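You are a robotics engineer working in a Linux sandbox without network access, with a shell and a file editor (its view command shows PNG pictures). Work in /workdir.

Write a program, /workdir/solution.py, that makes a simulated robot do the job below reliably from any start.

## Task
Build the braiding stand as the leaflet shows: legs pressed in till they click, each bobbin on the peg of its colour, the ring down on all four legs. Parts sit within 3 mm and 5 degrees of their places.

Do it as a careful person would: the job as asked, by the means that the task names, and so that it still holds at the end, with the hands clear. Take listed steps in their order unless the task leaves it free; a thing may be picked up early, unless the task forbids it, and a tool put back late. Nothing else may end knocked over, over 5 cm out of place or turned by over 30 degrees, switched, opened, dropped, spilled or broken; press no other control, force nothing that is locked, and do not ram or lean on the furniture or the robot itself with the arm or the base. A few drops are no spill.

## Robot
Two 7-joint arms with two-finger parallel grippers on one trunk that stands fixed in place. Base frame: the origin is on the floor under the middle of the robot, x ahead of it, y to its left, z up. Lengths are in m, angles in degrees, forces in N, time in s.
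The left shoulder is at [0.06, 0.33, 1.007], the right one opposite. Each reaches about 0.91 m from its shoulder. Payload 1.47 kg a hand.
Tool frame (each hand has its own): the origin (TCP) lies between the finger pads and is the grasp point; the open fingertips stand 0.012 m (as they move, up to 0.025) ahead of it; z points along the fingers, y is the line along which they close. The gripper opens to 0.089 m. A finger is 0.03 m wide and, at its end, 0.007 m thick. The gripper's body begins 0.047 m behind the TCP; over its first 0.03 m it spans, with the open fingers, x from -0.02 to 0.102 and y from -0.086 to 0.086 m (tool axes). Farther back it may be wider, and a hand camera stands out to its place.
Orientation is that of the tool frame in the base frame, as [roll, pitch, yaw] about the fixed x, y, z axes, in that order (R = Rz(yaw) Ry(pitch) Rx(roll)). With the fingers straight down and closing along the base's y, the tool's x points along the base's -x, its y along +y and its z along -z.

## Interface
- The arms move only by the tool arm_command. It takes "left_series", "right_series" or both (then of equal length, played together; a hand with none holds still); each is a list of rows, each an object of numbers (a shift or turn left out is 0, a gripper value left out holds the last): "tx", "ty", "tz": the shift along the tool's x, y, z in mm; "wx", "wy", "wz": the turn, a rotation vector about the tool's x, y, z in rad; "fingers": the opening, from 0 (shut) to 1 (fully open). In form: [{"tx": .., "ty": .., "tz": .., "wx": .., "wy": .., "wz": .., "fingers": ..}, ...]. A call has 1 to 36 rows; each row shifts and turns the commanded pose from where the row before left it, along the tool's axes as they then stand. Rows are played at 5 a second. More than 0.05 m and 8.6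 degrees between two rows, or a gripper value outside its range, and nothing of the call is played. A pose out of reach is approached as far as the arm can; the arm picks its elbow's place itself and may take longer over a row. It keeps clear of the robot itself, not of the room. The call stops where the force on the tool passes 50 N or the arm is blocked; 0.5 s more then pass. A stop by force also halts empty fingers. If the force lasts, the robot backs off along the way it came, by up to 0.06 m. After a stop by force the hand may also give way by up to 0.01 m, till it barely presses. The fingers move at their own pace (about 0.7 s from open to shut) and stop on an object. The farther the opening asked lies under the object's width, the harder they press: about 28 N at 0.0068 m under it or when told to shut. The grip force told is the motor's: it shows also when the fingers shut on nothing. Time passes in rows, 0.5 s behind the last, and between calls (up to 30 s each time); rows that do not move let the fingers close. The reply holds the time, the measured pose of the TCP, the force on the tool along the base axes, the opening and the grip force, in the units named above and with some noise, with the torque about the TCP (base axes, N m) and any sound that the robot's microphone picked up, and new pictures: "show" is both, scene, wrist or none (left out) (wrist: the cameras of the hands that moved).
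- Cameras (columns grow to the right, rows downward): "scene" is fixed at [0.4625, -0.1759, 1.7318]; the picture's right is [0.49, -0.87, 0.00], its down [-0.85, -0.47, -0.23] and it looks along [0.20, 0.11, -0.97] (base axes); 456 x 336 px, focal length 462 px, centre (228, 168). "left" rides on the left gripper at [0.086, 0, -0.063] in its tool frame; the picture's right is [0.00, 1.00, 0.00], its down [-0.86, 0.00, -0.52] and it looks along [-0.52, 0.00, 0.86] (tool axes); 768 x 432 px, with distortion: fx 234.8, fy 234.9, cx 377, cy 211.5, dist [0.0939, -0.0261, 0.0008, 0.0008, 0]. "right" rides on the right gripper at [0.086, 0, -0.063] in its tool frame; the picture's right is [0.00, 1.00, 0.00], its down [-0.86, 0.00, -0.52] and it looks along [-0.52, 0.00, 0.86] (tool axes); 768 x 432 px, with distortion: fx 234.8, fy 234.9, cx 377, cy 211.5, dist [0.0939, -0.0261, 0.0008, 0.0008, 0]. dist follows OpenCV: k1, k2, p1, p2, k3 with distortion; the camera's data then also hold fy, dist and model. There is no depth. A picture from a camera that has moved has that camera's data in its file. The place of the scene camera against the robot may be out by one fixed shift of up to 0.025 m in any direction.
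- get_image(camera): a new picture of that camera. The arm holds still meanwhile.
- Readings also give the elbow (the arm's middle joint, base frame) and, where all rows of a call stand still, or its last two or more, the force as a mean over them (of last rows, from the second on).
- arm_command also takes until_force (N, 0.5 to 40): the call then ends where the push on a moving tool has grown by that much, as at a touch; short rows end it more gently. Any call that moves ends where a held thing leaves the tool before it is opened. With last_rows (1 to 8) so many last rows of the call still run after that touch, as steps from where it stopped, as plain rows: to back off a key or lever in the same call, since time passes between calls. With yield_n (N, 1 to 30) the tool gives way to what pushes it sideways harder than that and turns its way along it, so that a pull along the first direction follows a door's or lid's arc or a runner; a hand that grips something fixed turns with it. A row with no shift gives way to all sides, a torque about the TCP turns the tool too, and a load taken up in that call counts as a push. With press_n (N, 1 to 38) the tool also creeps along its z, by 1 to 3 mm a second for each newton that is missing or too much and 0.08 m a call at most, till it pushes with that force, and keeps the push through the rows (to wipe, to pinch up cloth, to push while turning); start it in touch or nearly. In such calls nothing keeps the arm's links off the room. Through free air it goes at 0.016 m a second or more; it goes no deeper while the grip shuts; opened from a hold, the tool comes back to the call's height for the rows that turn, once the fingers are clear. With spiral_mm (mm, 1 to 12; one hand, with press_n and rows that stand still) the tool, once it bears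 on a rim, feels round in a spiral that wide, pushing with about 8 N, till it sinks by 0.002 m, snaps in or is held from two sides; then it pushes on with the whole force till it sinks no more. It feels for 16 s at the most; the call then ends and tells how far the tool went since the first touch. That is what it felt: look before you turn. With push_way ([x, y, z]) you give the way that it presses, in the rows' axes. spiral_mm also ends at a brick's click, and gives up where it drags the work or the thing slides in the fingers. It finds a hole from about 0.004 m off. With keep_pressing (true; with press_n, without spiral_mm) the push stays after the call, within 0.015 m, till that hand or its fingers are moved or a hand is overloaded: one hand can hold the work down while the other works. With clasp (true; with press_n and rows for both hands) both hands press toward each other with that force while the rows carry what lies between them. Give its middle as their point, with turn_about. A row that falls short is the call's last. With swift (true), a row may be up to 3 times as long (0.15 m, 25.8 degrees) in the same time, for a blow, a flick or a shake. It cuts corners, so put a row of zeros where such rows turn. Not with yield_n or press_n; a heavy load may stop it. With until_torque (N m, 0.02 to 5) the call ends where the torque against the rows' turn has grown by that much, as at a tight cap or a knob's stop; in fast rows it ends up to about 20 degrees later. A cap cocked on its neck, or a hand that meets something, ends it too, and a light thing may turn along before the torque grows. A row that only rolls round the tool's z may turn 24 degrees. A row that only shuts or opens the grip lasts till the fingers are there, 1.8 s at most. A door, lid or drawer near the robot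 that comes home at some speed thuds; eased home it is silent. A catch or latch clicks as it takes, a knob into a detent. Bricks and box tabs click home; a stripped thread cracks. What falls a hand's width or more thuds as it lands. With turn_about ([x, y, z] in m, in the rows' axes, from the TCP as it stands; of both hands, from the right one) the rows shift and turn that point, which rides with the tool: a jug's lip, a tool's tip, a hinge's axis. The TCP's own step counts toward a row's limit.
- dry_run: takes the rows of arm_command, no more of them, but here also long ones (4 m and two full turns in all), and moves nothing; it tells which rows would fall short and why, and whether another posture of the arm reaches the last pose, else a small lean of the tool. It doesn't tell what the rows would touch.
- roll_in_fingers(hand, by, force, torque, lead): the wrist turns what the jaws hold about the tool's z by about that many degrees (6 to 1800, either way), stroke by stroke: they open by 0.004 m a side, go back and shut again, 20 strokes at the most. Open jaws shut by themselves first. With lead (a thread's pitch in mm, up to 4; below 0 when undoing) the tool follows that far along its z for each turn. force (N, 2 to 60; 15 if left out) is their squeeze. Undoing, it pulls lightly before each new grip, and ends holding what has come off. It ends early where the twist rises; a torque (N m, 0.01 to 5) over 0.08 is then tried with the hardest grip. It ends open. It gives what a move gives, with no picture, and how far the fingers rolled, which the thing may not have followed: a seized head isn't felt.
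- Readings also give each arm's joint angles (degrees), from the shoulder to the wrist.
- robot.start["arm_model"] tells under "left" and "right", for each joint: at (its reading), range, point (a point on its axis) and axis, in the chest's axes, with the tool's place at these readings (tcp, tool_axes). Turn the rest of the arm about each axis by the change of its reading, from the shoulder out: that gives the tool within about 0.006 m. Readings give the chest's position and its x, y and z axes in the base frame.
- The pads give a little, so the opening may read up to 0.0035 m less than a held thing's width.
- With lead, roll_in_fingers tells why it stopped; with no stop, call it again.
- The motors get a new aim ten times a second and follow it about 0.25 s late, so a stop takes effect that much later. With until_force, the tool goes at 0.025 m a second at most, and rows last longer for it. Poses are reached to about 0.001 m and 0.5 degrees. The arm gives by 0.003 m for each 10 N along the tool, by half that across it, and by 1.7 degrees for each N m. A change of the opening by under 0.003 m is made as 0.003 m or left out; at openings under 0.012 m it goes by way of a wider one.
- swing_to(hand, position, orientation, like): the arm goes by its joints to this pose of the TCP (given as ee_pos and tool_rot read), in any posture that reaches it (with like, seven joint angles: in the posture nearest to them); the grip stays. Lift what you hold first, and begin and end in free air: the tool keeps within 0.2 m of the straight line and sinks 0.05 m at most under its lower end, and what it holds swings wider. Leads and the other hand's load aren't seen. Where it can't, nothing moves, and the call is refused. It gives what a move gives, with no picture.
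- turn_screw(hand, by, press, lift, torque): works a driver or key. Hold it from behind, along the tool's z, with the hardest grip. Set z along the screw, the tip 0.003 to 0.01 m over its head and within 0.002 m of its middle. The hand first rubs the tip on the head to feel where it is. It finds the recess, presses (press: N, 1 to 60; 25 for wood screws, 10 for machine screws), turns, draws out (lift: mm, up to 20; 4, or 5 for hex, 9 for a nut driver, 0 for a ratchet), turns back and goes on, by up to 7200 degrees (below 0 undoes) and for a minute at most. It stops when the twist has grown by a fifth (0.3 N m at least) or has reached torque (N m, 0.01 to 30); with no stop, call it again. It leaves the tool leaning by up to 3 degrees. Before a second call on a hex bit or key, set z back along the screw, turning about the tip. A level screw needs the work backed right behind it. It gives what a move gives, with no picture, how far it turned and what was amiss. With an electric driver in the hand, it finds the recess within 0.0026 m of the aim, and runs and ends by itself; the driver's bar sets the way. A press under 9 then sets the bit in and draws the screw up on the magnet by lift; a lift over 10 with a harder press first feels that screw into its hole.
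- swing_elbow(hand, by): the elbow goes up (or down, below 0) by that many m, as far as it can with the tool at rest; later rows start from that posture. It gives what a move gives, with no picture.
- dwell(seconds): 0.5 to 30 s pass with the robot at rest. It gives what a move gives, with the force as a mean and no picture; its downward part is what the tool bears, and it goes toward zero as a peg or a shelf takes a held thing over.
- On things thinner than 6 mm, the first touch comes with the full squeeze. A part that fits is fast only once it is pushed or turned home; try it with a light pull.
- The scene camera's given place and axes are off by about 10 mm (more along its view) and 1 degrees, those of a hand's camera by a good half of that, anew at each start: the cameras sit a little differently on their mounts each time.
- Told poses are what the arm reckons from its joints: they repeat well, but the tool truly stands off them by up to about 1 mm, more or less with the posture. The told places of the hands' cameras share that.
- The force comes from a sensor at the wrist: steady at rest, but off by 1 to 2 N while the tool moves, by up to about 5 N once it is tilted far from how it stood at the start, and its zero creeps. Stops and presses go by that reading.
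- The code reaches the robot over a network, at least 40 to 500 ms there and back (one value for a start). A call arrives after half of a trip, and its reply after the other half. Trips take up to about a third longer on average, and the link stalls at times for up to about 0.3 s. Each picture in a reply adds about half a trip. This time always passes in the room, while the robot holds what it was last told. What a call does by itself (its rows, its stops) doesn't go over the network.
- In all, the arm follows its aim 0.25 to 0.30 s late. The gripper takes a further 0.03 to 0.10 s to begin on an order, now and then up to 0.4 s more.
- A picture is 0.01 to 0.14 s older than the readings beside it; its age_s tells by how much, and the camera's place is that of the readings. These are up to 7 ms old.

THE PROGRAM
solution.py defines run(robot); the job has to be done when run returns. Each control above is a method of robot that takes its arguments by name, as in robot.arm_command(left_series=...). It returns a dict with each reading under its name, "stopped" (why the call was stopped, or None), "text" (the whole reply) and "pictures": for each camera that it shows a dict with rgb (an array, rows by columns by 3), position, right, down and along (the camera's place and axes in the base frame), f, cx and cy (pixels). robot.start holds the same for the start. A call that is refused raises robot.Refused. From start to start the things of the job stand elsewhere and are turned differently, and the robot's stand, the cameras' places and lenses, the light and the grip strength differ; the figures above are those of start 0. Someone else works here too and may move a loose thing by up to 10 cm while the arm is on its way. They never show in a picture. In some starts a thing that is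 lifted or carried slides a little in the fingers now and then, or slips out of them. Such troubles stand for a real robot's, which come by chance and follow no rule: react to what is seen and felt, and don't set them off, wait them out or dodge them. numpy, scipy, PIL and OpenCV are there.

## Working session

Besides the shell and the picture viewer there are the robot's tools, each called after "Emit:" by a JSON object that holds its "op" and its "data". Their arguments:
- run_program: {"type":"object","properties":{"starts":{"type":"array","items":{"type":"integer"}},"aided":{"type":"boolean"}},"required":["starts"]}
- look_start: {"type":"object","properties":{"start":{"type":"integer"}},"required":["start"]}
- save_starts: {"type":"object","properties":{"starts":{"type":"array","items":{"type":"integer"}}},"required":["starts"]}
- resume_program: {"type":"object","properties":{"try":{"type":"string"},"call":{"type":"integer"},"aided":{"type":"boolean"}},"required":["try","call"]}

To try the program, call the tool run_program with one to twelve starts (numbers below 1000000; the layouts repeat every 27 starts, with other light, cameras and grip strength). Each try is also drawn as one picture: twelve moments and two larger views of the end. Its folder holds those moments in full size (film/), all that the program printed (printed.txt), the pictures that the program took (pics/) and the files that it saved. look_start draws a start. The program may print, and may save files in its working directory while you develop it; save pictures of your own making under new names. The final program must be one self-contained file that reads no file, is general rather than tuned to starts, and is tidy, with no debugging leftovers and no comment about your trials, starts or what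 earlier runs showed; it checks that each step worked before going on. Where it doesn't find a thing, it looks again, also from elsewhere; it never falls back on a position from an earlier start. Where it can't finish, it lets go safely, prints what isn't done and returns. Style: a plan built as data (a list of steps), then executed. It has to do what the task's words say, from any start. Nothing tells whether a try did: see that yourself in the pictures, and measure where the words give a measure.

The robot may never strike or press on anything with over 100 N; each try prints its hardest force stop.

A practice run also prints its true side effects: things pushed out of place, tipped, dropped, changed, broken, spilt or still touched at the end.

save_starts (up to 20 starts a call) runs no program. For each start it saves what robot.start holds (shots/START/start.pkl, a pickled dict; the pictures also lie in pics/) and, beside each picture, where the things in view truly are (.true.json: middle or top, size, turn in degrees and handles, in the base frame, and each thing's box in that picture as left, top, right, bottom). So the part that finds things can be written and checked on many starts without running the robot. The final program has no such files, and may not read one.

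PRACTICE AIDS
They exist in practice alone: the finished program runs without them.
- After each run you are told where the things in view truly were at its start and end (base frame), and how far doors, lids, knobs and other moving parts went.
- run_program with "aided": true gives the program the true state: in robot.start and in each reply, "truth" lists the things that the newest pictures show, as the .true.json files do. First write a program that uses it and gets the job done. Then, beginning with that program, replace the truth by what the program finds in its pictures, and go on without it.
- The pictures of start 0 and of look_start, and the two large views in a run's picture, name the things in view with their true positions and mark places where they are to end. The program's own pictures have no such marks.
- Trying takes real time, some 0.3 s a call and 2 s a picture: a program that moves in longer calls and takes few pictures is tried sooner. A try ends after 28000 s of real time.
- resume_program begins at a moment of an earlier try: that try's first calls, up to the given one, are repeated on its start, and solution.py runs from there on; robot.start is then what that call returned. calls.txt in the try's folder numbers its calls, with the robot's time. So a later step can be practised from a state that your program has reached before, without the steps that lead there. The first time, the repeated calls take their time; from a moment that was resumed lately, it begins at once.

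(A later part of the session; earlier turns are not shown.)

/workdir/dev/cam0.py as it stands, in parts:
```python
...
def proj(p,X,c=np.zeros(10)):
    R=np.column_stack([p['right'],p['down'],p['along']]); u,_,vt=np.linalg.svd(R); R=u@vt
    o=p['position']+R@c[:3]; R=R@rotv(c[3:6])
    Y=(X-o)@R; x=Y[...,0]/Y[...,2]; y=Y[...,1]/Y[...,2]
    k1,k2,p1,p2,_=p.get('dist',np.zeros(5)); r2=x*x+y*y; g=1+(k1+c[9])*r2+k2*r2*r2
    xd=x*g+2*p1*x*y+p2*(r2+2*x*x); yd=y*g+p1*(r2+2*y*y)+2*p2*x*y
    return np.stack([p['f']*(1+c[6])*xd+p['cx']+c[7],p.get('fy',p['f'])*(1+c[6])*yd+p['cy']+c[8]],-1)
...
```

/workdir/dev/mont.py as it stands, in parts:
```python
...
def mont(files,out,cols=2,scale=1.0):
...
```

```bash
cd /workdir; ls; ls dev runs runs/007_start5; cat dev/lib0.py; cat dev/cam0.py; cat dev/e4.py
```

```text
dev
pics
runs
shots
solution.py
start0
v
dev:
cam0.py
e1.py
e2.py
e3.py
e4.py
g1.py
g2.py
g3.py
kin.py
lib0.py
mont.py

runs:
003_start6
004_start0
005_start2
006_start2
007_start1
007_start12
007_start13
007_start17
007_start18
007_start19
007_start21
007_start22
007_start23
007_start24
007_start5
007_start6

runs/007_start5:
calls.txt
film
film.png
log.pkl
pics
printed.txt
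solution.py
import numpy as np, pickle, os, time
from scipy.spatial.transform import Rotation as Rot
np.set_printoptions(precision=4,suppress=True,linewidth=150)
def rotv(v): return Rot.from_rotvec(v).as_matrix()
def tool_rot(heading, tilt):
    heading,tilt=np.radians([heading,tilt])
    h=np.array([np.cos(heading),np.sin(heading),0]); up=np.array([0,0,1.])
    z=h*np.sin(tilt)-up*np.cos(tilt); x=h*np.cos(tilt)+up*np.sin(tilt)
    return np.column_stack([x,np.cross(z,x),z])
class B:
    def __init__(s,robot):
        s.r=robot; s.last=robot.start; s.log=[]; s.truth={}
        s.note(robot.start)
    def note(s,rep):
        s.last=rep
        for t in rep.get('truth',[]) if isinstance(rep.get('truth'),list) else []:
            pass
        return rep
    def pose(s,h):
        return np.array(s.last[h+'_ee_pos']),Rot.from_euler('xyz',s.last[h+'_tool_rot'],degrees=True).as_matrix()
    def brief(s,h,tag=''):
        l=s.last
        extra=[x for x in l['text'].split('\n') if not x.startswith(('left_','right_','chest','time_s')) and 'joints allow' not in x]
        print(tag,'t',l['time_s'],h,l[h+'_ee_pos'],l[h+'_tool_rot'],'F',l[h+'_wrist_force'],'M',l[h+'_moment'],'o',l[h+'_opening'],l[h+'_finger_force'],'stop',(l['stopped'] or '')[15:90],[x[:70] for x in extra if x and 'stop' not in x])
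    def rows(s,h,p,R=None,step=0.03,fingers=None,frm=None):
        p0,R0=frm or s.pose(h)
        if R is None: R=R0
        w=Rot.from_matrix(R0.T@R).as_rotvec(); d=np.array(p)-p0
        n=max(1,int(np.ceil(max(np.linalg.norm(d)/step,np.linalg.norm(w)/0.13))))
        out=[]
        for i in range(n):
            t=(R0@rotv(w*i/n)).T@d/n*1000
            row=dict(zip(['tx','ty','tz','wx','wy','wz'],map(float,[*t,*(w/n)])))
            if fingers is not None: row['fingers']=fingers
            out.append(row)
        return out
    def move(s,h,p,R=None,step=0.03,fingers=None,tag='',**k):
        s.note(s.r.arm_command(**{h+'_series':s.rows(h,p,R,step,fingers)},**k)); s.brief(h,tag); return s.last
    def by(s,h,d,**k): return s.move(h,s.pose(h)[0]+d,**k)
    def grip(s,h,w,tag='grip'):
        s.note(s.r.arm_command(**{h+'_series':[{'fingers':min(1,max(0,w/0.0887))}]})); s.brief(h,tag)
    def swing(s,h,p,R,like=None):
        k={'like':list(map(float,like))} if like is not None else {}
        s.note(s.r.swing_to(hand=h,position=list(map(float,p)),orientation=list(map(float,Rot.from_matrix(R).as_euler('xyz',degrees=True))),**k)); s.brief(h,'swing'); print('   joints',s.last[h+'_joint angles'])
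    def pic(s,cam,tag=''):
        rep=s.r.get_image(camera=cam); s.log.append((tag,cam,rep))
        if 'left_ee_pos' in rep: s.last=rep
        return rep
    def save(s,name='log.pkl'):
        pickle.dump(s.log,open(name,'wb'))
import numpy as np, cv2, pickle
from scipy.spatial.transform import Rotation as Rot
from scipy.optimize import least_squares
from scipy.ndimage import map_coordinates, gaussian_filter1d
np.set_printoptions(precision=4,suppress=True,linewidth=150)
def rotv(v): return Rot.from_rotvec(v).as_matrix()
def proj(p,X,c=np.zeros(10)):
    R=np.column_stack([p['right'],p['down'],p['along']]); u,_,vt=np.linalg.svd(R); R=u@vt
    o=p['position']+R@c[:3]; R=R@rotv(c[3:6])
    Y=(X-o)@R; x=Y[...,0]/Y[...,2]; y=Y[...,1]/Y[...,2]
    k1,k2,p1,p2,_=p.get('dist',np.zeros(5)); r2=x*x+y*y; g=1+(k1+c[9])*r2+k2*r2*r2
    xd=x*g+2*p1*x*y+p2*(r2+2*x*x); yd=y*g+p1*(r2+2*y*y)+2*p2*x*y
    return np.stack([p['f']*(1+c[6])*xd+p['cx']+c[7],p.get('fy',p['f'])*(1+c[6])*yd+p['cy']+c[8]],-1)
def rect(p,x0,x1,y0,y1,z,res=0.0005,c=np.zeros(10)):
    xs=np.arange(x1,x0,-res); ys=np.arange(y1,y0,-res)
    X=np.stack(np.broadcast_arrays(xs[:,None],ys[None,:],z),-1)
    uv=proj(p,X,c).astype(np.float32)
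    return cv2.remap(p['rgb'],uv[...,0],uv[...,1],cv2.INTER_CUBIC)
def circ(c,r,n=32):
    a=np.arange(n)*2*np.pi/n
    return np.array(c)+r*np.stack([np.cos(a),np.sin(a),0*a],-1)
def edges(p,uv,w):
    t=np.roll(uv,-1,0)-np.roll(uv,1,0); t/=np.linalg.norm(t,axis=1)[:,None]; n=np.stack([t[:,1],-t[:,0]],1)
    s=np.arange(-w-2,w+2.01,0.25); P=uv[:,None]+s[None,:,None]*n[:,None]
    im=p['rgb'].astype(np.float32)
    v=cv2.remap(im,P[...,0].astype(np.float32),P[...,1].astype(np.float32),cv2.INTER_CUBIC)
    g=np.linalg.norm(gaussian_filter1d(v,2.5,axis=1,order=1),axis=2)*4; g[:,:8]=0; g[:,-8:]=0
    k=g.argmax(1); i=np.arange(len(k)); a,b,cc=g[i,k-1],g[i,k],g[i,k+1]
    d=s[k]+0.125*(a-cc)/(a-2*b+cc-1e-9)
    q=uv+d[:,None]*n
    ok=(b>5)&(q[:,0]>3)&(q[:,0]<764)&(q[:,1]>3)&(q[:,1]<428)&(k>8)&(k<len(s)-9)
    return q,n,ok
SH={'left':np.array([.06,.33,1.007]),'right':np.array([.06,-.33,1.007])}
def stretch(h,p,R):
    d=p-0.2467*R[:,2]-SH[h]; a=d@R[:,2]
    return np.hypot(a,np.sqrt(d@d-a*a)-0.076)
def run(robot):
    b=B(robot)
    c=np.array([t for t in robot.start['truth'] if t['name']=='braiding stand base'][0]['centre'])
    park={'left':([0.46,0.36,1.02],tool_rot(-5,35)),'right':([0.46,-0.36,1.02],tool_rot(5,35))}
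    for h in ['right','left']: b.swing(h,*park[h],[0,0,0,110,0,40,0])
    for h,s in [('left',1),('right',-1)]:
        b.pic(h,'park')
        for dx,dy,z,hd,t in [(-0.04,0.24,0.97,-5,25),(0,0.29,0.95,-65,55),(-0.03,0.07,0.92,-45,25),(-0.14,0.08,0.94,5,52)]:
            p=np.array([c[0]+dx,c[1]+s*dy,z]); R=tool_rot(s*hd,t)
            while stretch(h,p,R)>0.63: p[:2]+=0.01*(SH[h]-p)[:2]
            rows=b.rows(h,p,R,0.04)+[{}]*2
            b.note(robot.arm_command(**{h+'_series':rows})); b.brief(h); print(p,b.last[h+'_joint angles'],b.last[h+'_elbow'])
            b.pic(h,'survey')
        b.move(h,*park[h],step=0.045)
    print(robot.dry_run(left_series=[{'tz':100},{'tx':500},{'wz':3.0},{'wz':2.5}])['text'])
    print(robot.dry_run(left_series=[{'wz':3.0},{'wz':2.5}])['text'])
    b.save()
```

```bash
cd /workdir; cat dev/g2.py; cat dev/kin.py; cat dev/mont.py; cat shots/5/pics/*left*.true.json | head -c 3000
```

```text
from cam0 import *
import sys
L=pickle.load(open('../runs/004_start0/log.pkl','rb'))
P=[r['pictures'][c] for t,c,r in L]
names='tx ty tz rx ry rz f cx cy k1 bx by byaw b2x b2y b2yaw rgx rgy rgyaw zb zr ah ad rh rd ar rr'.split()
x0=np.array([0]*10+[.662,-.184,np.radians(-3),.574,-.206,np.radians(-1),.69,-.414,np.radians(13),.762,.785,.04,.076,.0083,.022,.04,.0085])
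def model(x,i):
    out=[]
    bx,by,yaw=x[10:13] if i<4 else x[13:16]
    zb,zr,ah,ad,rh,rd,ar,rr=x[19:]
    for sx in(-1,1):
        for sy in (-1,1):
            d=rotv([0,0,yaw])@[sx,sy,0]
            out.append(circ([bx,by,zb]+d*ah,rh,16)); out.append(circ([bx,by,zb]+d*ad,rd,32))
            out.append(circ([x[16],x[17],zr]+rotv([0,0,x[18]])@[sx,sy,0]*ar,rr,16))
    return out
views=[0,3,4,5,6,7,8,9,10,11]
def run(free):
  x=x0.copy()
  for w in [12,8,4,3,2,2]:
    obs=[]
    for i in views:
        Q=[];N=[];K=[]
        for X in model(x,i):
            uv=proj(P[i],X,x[:10]); q,n,ok=edges(P[i],uv,min(w,np.linalg.norm(uv-uv.mean(0),axis=1).mean())); Q.append(q);N.append(n);K.append(ok&(np.abs(uv-[377,211]).max()<500))
        obs.append((i,np.vstack(Q),np.vstack(N),np.hstack(K)))
    def res(y):
        z=x.copy(); z[free]=y
        return np.hstack([((proj(P[i],np.vstack(model(z,i)),z[:10])-q)*n).sum(1)[k] for i,q,n,k in obs])
    fr=free
    r=least_squares(res,x[free],loss='cauchy',f_scale=max(0.3,w/6),x_scale='jac'); x[free]=r.x
  print(len(r.fun),np.median(np.abs(r.fun))); print({n:round(float(v),5) for n,v in zip(names,x)})
  k=0
  for i,q,n,ok in obs: print(i,ok.sum(),np.median(np.abs(r.fun[k:k+ok.sum()])).round(3),end='; '); k+=ok.sum()
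  print(); return x
x0=run([0,1,2,3,4,5,10,11,12,13,14,15,16,17,18])
x0=run([0,1,2,3,4,5]+list(range(10,27)))
x0=run(list(range(27)))
import numpy as np, pickle
from scipy.spatial.transform import Rotation as Rot
def rotv(v): return Rot.from_rotvec(v).as_matrix()
def tool_rot(heading, tilt):
    """fingers point down, leaned by tilt toward heading; camera on the upper (far) side for tilt>0"""
    h=np.array([np.cos(heading),np.sin(heading),0]); up=np.array([0,0,1.])
    z=h*np.sin(tilt)-up*np.cos(tilt); x=h*np.cos(tilt)+up*np.sin(tilt)
    return np.column_stack([x,np.cross(z,x),z])
class Kin:
    def __init__(s,start,hand):
        m=start['arm_model'][hand]; c=np.array(start['chest position']); A=np.array(start['chest axes']).T
        s.q0=np.radians(m['at']); s.lim=np.radians(m['range'])
        s.pt=np.array(m['point'])@A.T+c; s.ax=np.array(m['axis'])@A.T; s.ax/=np.linalg.norm(s.ax,axis=1)[:,None]
        s.p0=A@m['tcp']+c; s.R0=A@np.array(m['tool_axes']).T
    def fk(s,q):
        R=np.eye(3); t=np.zeros(3); P=[];W=[]
        for i in range(7):
            P.append(R@s.pt[i]+t); W.append(R@s.ax[i])
            Ri=rotv(s.ax[i]*(q[i]-s.q0[i])); t=t+R@(s.pt[i]-Ri@s.pt[i]); R=R@Ri
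        return R@s.p0+t,R@s.R0,np.array(P),np.array(W)
    def ik(s,p,R,q,n=100):
        q=q.copy()
        for _ in range(n):
            pp,RR,P,W=s.fk(q)
            e=np.r_[p-pp,0.3*Rot.from_matrix(R@RR.T).as_rotvec()]
            if np.linalg.norm(e)<2e-4: return q,True
            J=np.vstack([np.cross(W,pp-P).T,0.3*W.T])
            d=J.T@np.linalg.solve(J@J.T+1e-4*np.eye(6),e)
            d*=min(1,0.3/np.abs(d).max())
            q=np.clip(q+d,s.lim[:,0],s.lim[:,1])
        return q,False
if __name__=='__main__':
    st=pickle.load(open('../shots/0/start.pkl','rb'))
    for hand in ['left','right']:
        k=Kin(st,hand); sh=k.pt[0]
        print(hand,k.fk(k.q0)[0])
        for z in [0.76,0.85,0.97]:
          out=[]
          for tilt in [-20,0,15,30,45,60,75,90]:
            hd=np.radians(-30 if hand=='left' else 30)
            q=np.radians([30,0,0,110,0,60,0]); best=None
            for r in np.arange(0.45,1,0.01):
                p=np.array([sh[0]+r*np.cos(hd),sh[1]+r*np.sin(hd),z])
                q2,ok=k.ik(p,tool_rot(hd,np.radians(tilt)),q)
                if ok: best=r;q=q2
                elif best: break
            out.append((tilt,round(float(best),2)))
          print(z,out)
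        for tilt in [0,45,75]:
            q,ok=k.ik(np.array([sh[0]+.66*np.cos(hd),sh[1]+.66*np.sin(hd),0.85]),tool_rot(hd,np.radians(tilt)),np.radians([30,0,0,110,0,60,0])); print(tilt,ok,np.degrees(q).round())
import sys,cv2,numpy as np,os
def mont(files,out,cols=2,scale=1.0):
    ims=[]
    for f in files:
        im=cv2.imread(f) if isinstance(f,str) else f
        im=cv2.resize(im,None,fx=scale,fy=scale,interpolation=cv2.INTER_CUBIC if scale>1 else cv2.INTER_AREA)
        if isinstance(f,str): cv2.putText(im,os.path.basename(f)[:-4],(4,16),0,0.55,(0,0,255),2)
        ims.append(im)
    h=max(i.shape[0] for i in ims); w=max(i.shape[1] for i in ims)
    rows=-(-len(ims)//cols); M=np.zeros((rows*h,cols*w,3),np.uint8)
    for k,i in enumerate(ims): M[k//cols*h:k//cols*h+i.shape[0],k%cols*w:k%cols*w+i.shape[1]]=i
    cv2.imwrite(out,M)
if __name__=='__main__': mont(sys.argv[4:],sys.argv[1],int(sys.argv[2]),float(sys.argv[3]))
{"time_s": 0.0, "things": [{"name": "braiding stand base", "centre": [0.654, -0.055, 0.763], "size": [0.2, 0.2, 0.046], "yaw": -89.0, "tilt": 0, "foot_top_z": [0.74, 0.786], "box": [158, 222, 299, 311]}, {"name": "braiding bobbin", "centre": [0.679, 0.136, 0.771], "size": [0.036, 0.036, 0.04], "yaw": 7.0, "tilt": 0, "foot_top_z": [0.751, 0.791], "box": [321, 270, 343, 295]}, {"name": "braiding bobbin", "centre": [0.543, 0.068, 0.758], "size": [0.036, 0.036, 0.04], "yaw": 178.0, "tilt": 90, "foot_top_z": [0.734, 0.782], "box": [273, 213, 302, 233]}, {"name": "braiding bobbin", "centre": [0.737, 0.133, 0.771], "size": [0.036, 0.036, 0.04], "yaw": 57.0, "tilt": 0, "foot_top_z": [0.751, 0.791], "box": [323, 291, 343, 314]}, {"name": "braiding bobbin", "centre": [0.621, 0.139, 0.771], "size": [0.036, 0.036, 0.04], "yaw": -43.0, "tilt": 0, "foot_top_z":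 [0.751, 0.791], "box": [320, 247, 342, 274]}, {"name": "braiding ring", "centre": [0.632, -0.271, 0.776], "size": [0.16, 0.16, 0.018], "yaw": -94.0, "tilt": 0, "foot_top_z": [0.767, 0.785], "box": [45, 232, 159, 304]}, {"name": "stand leg", "centre": [0.567, 0.213, 0.813], "size": [0.022, 0.022, 0.117], "yaw": -93.0, "tilt": 0, "foot_top_z": [0.755, 0.872], "box": [359, 233, 375, 283]}, {"name": "stand leg", "centre": [0.625, 0.209, 0.813], "size": [0.022, 0.022, 0.117], "yaw": -93.0, "tilt": 0, "foot_top_z": [0.755, 0.872], "box": [359, 276, 373, 311]}, {"name": "stand leg", "centre": [0.683, 0.206, 0.813], "size": [0.022, 0.022, 0.117], "yaw": -93.0, "tilt": 0, "foot_top_z": [0.755, 0.872], "box": [359, 301, 372, 333]}, {"name": "stand leg", "centre": [0.741, 0.203, 0.813], "size": [0.022, 0.022, 0.117], "yaw": -93.0, "tilt": 0, "foot_top_z": [0.755, 0.872], "box": [357, 324, 371, 353]}, {"name": "ring rest", "centre": [0.632, -0.271, 0.753], "size": [0.17, 0.17, 0.027], "yaw": -94.0, "tilt": 0, "foot_top_z": [0.74, 0.767], "box": [41, 218, 184, 296]}, {"name": "leg board", "centre": [0.652, 0.172, 0.755], "size": [0.136, 0.244, 0.031], "yaw": -93.0, "tilt": 0, "foot_top_z": [0.74, 0.771], "box": [311, 210, 388, 311]}, {"name": "spool pack", "centre": [0.572, 0.475, 0.759], "size": [0.058, 0.044, 0.029], "yaw": -95.0, "tilt": 0, "foot_top_z": [0.745, 0.774], "box": [494, 222, 538, 252]}]}
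```

```bash
cd /workdir; ls runs/007_start5/pics; python3 dev/mont.py v/a.png 2 1 $(ls runs/007_start5/pics/*.png | grep -v 000_ | head -10)
```

```text
000_left.json
000_left.png
000_right.json
000_right.png
000_scene.json
000_scene.png
004_left.json
004_left.png
006_left.json
006_left.png
009_left.json
009_left.png
011_left.json
011_left.png
014_left.json
014_left.png
016_right.json
016_right.png
018_right.json
018_right.png
021_right.json
021_right.png
024_right.json
024_right.png
026_right.json
026_right.png
```

View /workdir/v/a.png

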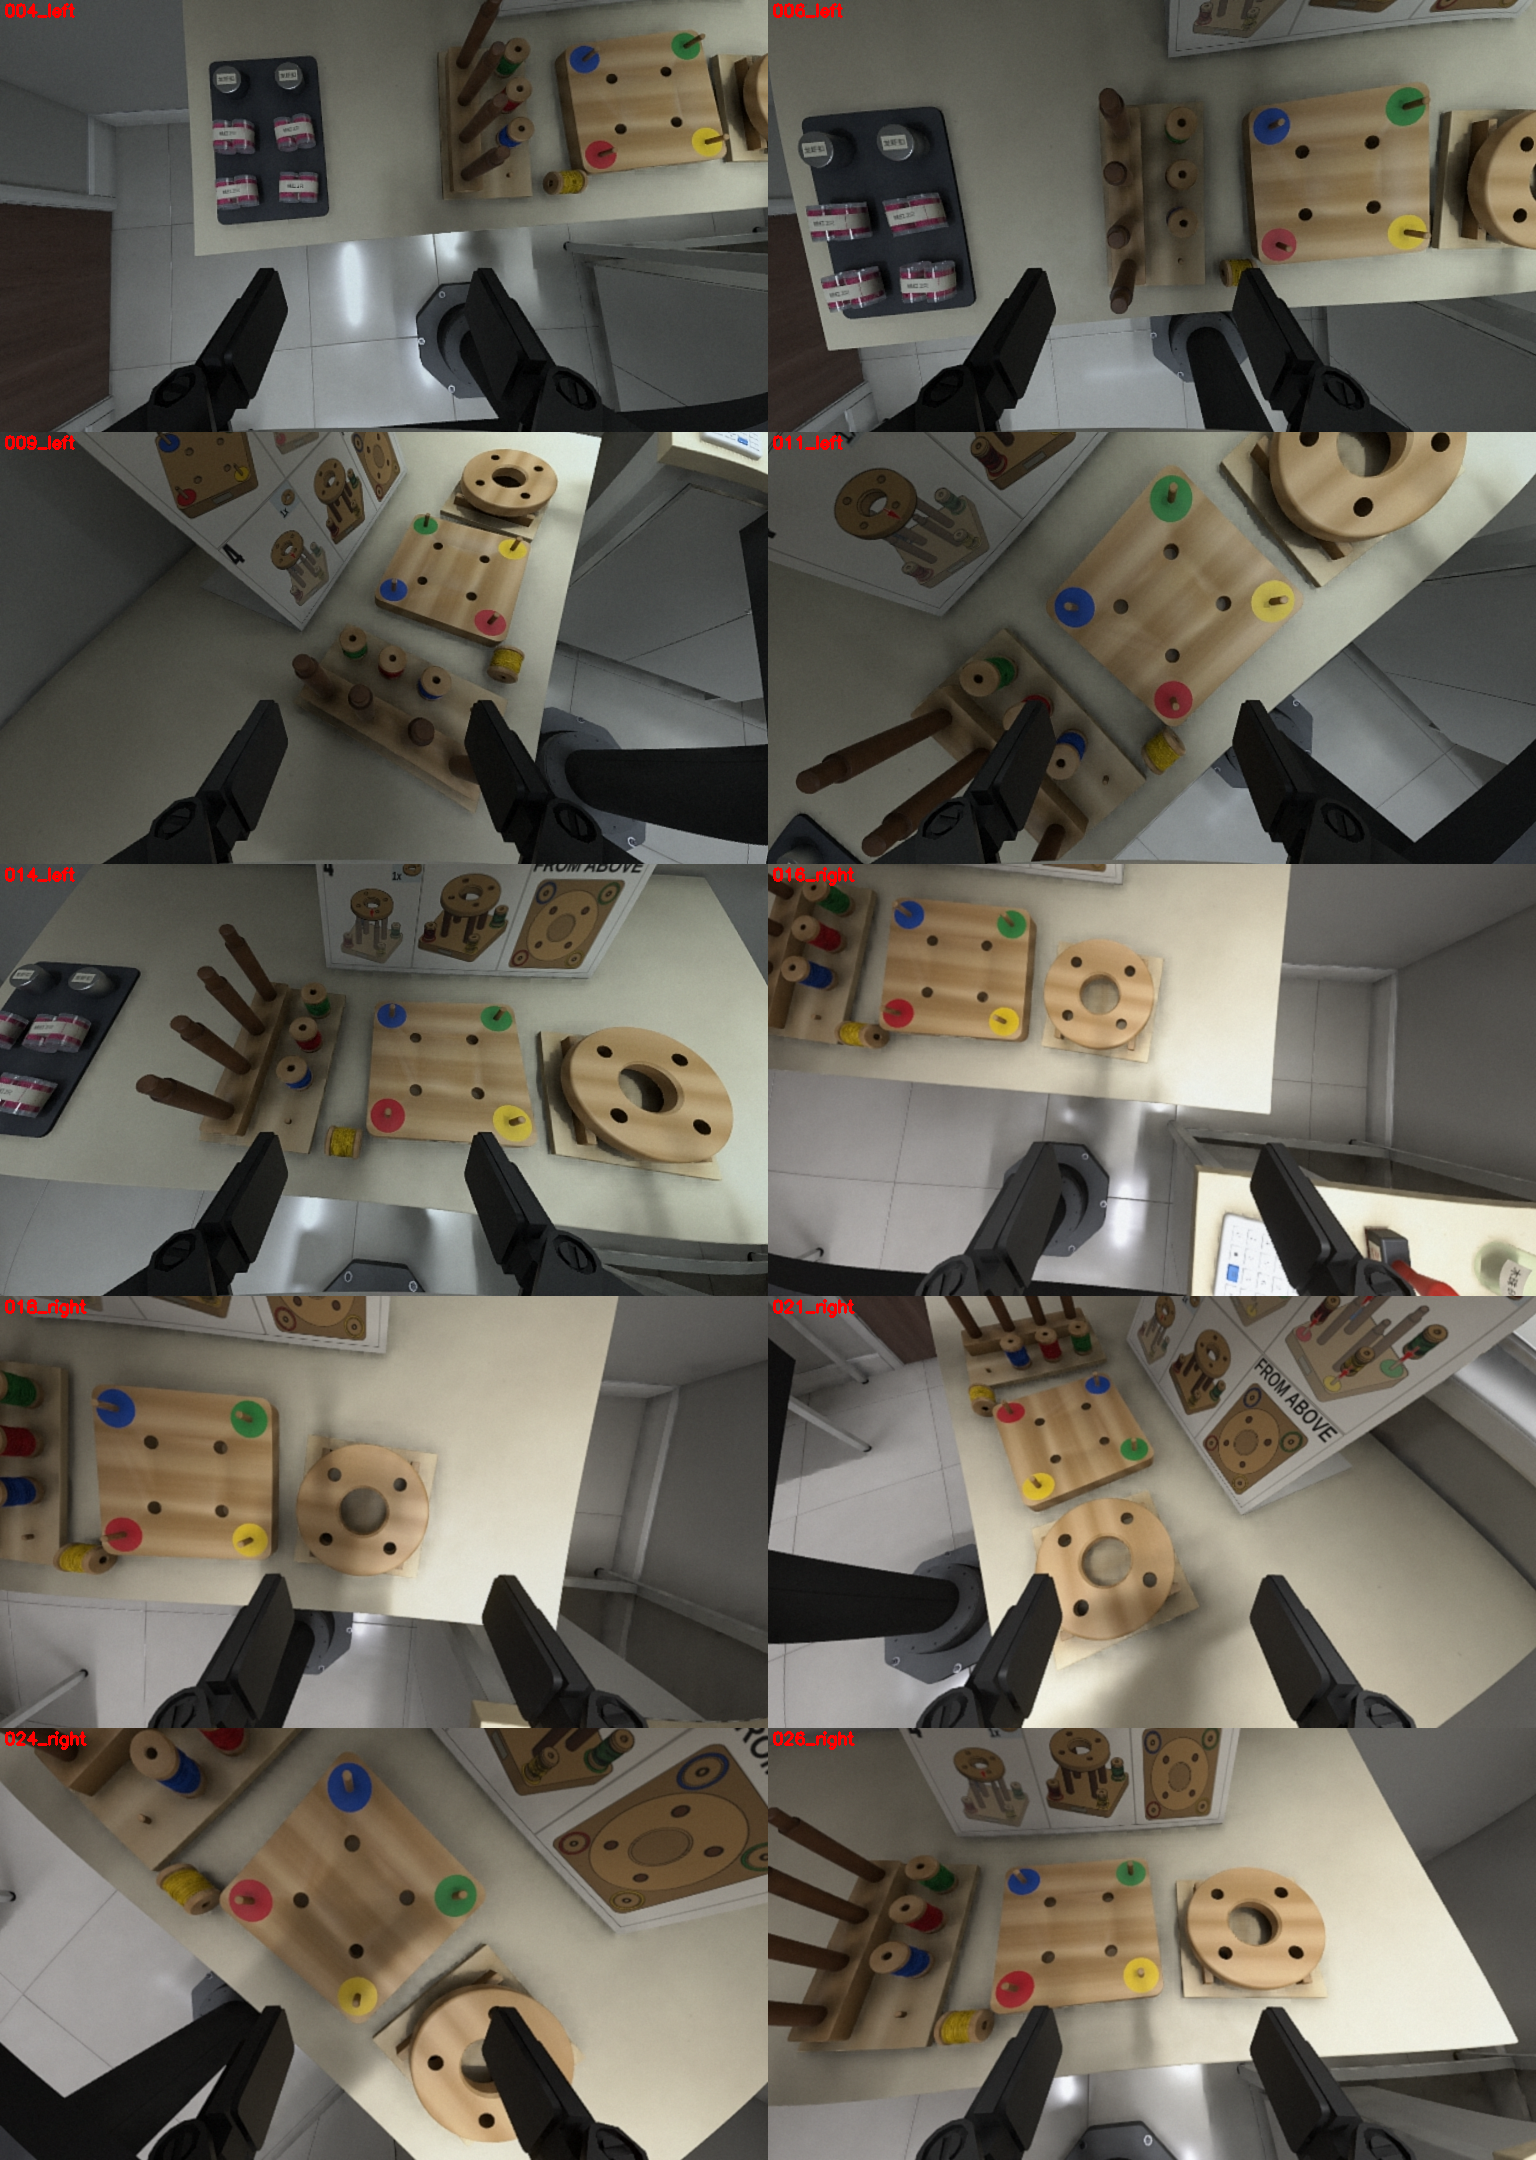

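```bash
cd /workdir; cat > dev/m1.py <<'E'
import pickle,sys,cv2,numpy as np
from mont import mont
ims=[]
for s in [1,6,12,13,17,18,19,21,22,23,24,5]:
    L=pickle.load(open(f'../runs/007_start{s}/log.pkl','rb'))
    t,c,r=L[int(sys.argv[1])]
    im=r['pictures'][c]['rgb'][:,:,::-1].copy()
    cv2.putText(im,str(s),(4,20),0,0.7,(0,0,255),2)
    ims.append(im[:330,60:700])
mont(ims,'../v/a.png',3,1.0)
E
cd dev; python3 m1.py 4
```

```text
(no output)
```

View /workdir/v/a.png

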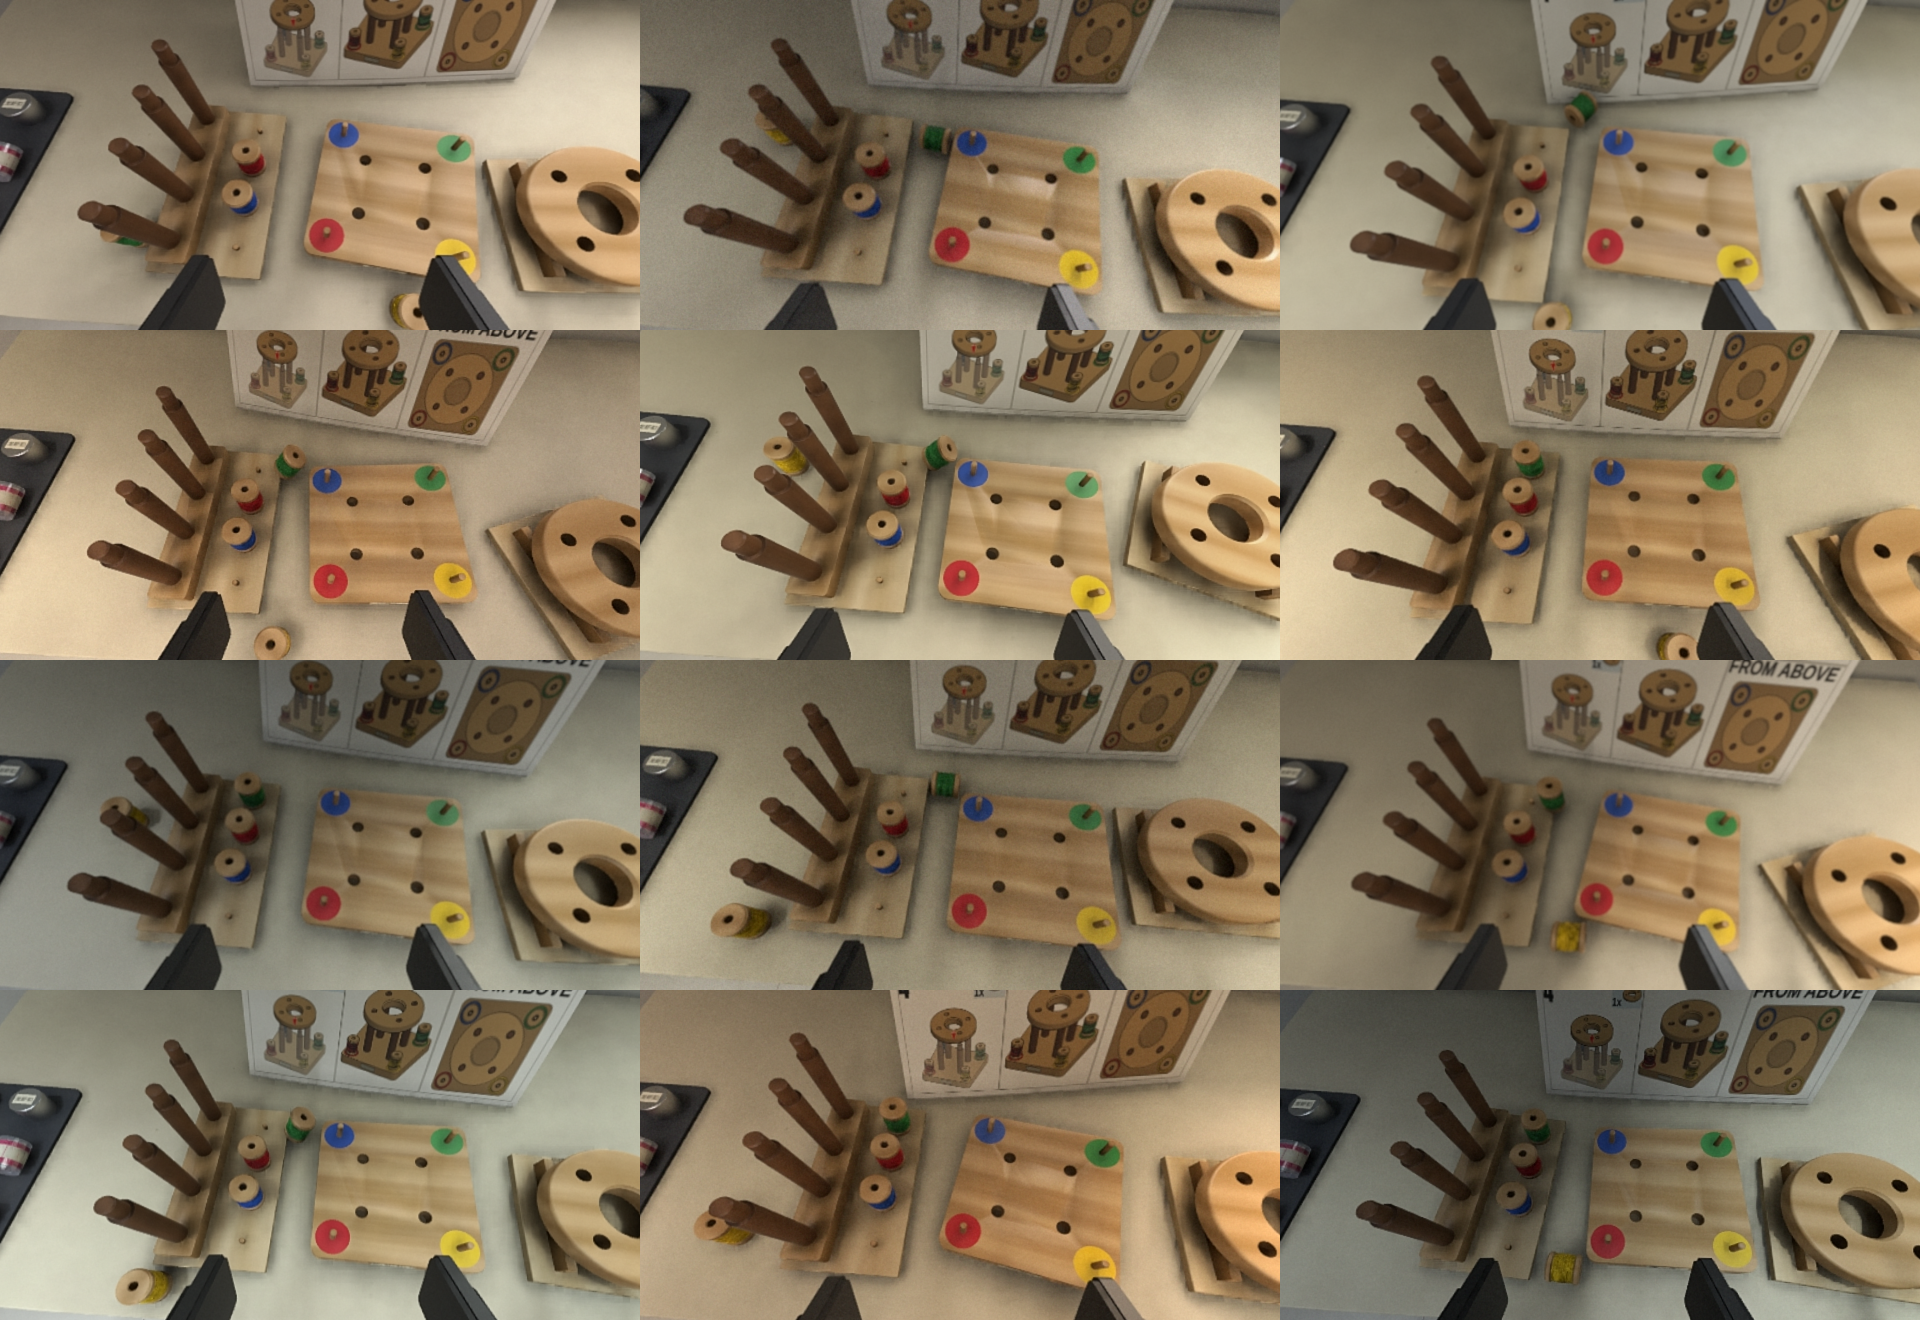

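```bash
cd /workdir/dev; cat > z1.py <<'E'
from cam0 import *
from mont import mont
ims=[]
def crop(p,X,h=0.035,size=380):
    uv=proj(p,np.array(X)); d=(np.array(X)-p['position'])@p['along']; r=h/d*235
    M=np.array([[size/2/r,0,size/2-uv[0]*size/2/r],[0,size/2/r,size/2-uv[1]*size/2/r]])
    im=cv2.warpAffine(p['rgb'][:,:,::-1],M,(size,size),flags=cv2.INTER_CUBIC)
    return np.clip(im*(200/np.percentile(im,97)),0,255).astype(np.uint8),d,uv
c=[]
import glob
for f in ['../runs/004_start0','../runs/006_start2','../runs/007_start5','../runs/007_start22','../runs/007_start17','../runs/007_start21']:
    L=pickle.load(open(f+'/log.pkl','rb'))
    for i,(t,cam,r) in enumerate(L):
        p=r['pictures'][cam]
        if cam=='scene': continue
        for th in r['truth']:
            if th['name']=='braiding bobbin':
                im,d,uv=crop(p,th['centre'])
                if 50<uv[0]<718 and 40<uv[1]<400: c.append((d,f[-10:],i,th['tilt'],im))
c.sort(key=lambda a:a[0])
sel=c[:30:2]+[a for a in c if a[3]>60][:5]
for a in sel: cv2.putText(a[4],f'{a[1]} {a[2]} {a[0]:.3f}',(4,16),0,0.55,(0,0,255),2)
mont([a[4] for a in sel],'../v/a.png',5,1)
import pickle
print(pickle.load(open('../shots/0/start.pkl','rb'))['arm_model']['left']['range'])
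E
python3 z1.py
```

```text
[[-175.0, 175.0], [-116.0, 118.0], [-175.0, 175.0], [-3.0, 181.0], [-175.0, 175.0], [-95.0, 178.0], [-175.0, 175.0]]/workdir/dev/z1.py:8: RuntimeWarning: divide by zero encountered in scalar divide
  return np.clip(im*(200/np.percentile(im,97)),0,255).astype(np.uint8),d,uv
/workdir/dev/z1.py:8: RuntimeWarning: invalid value encountered in multiply
  return np.clip(im*(200/np.percentile(im,97)),0,255).astype(np.uint8),d,uv
/workdir/dev/z1.py:8: RuntimeWarning: invalid value encountered in cast
  return np.clip(im*(200/np.percentile(im,97)),0,255).astype(np.uint8),d,uv
```

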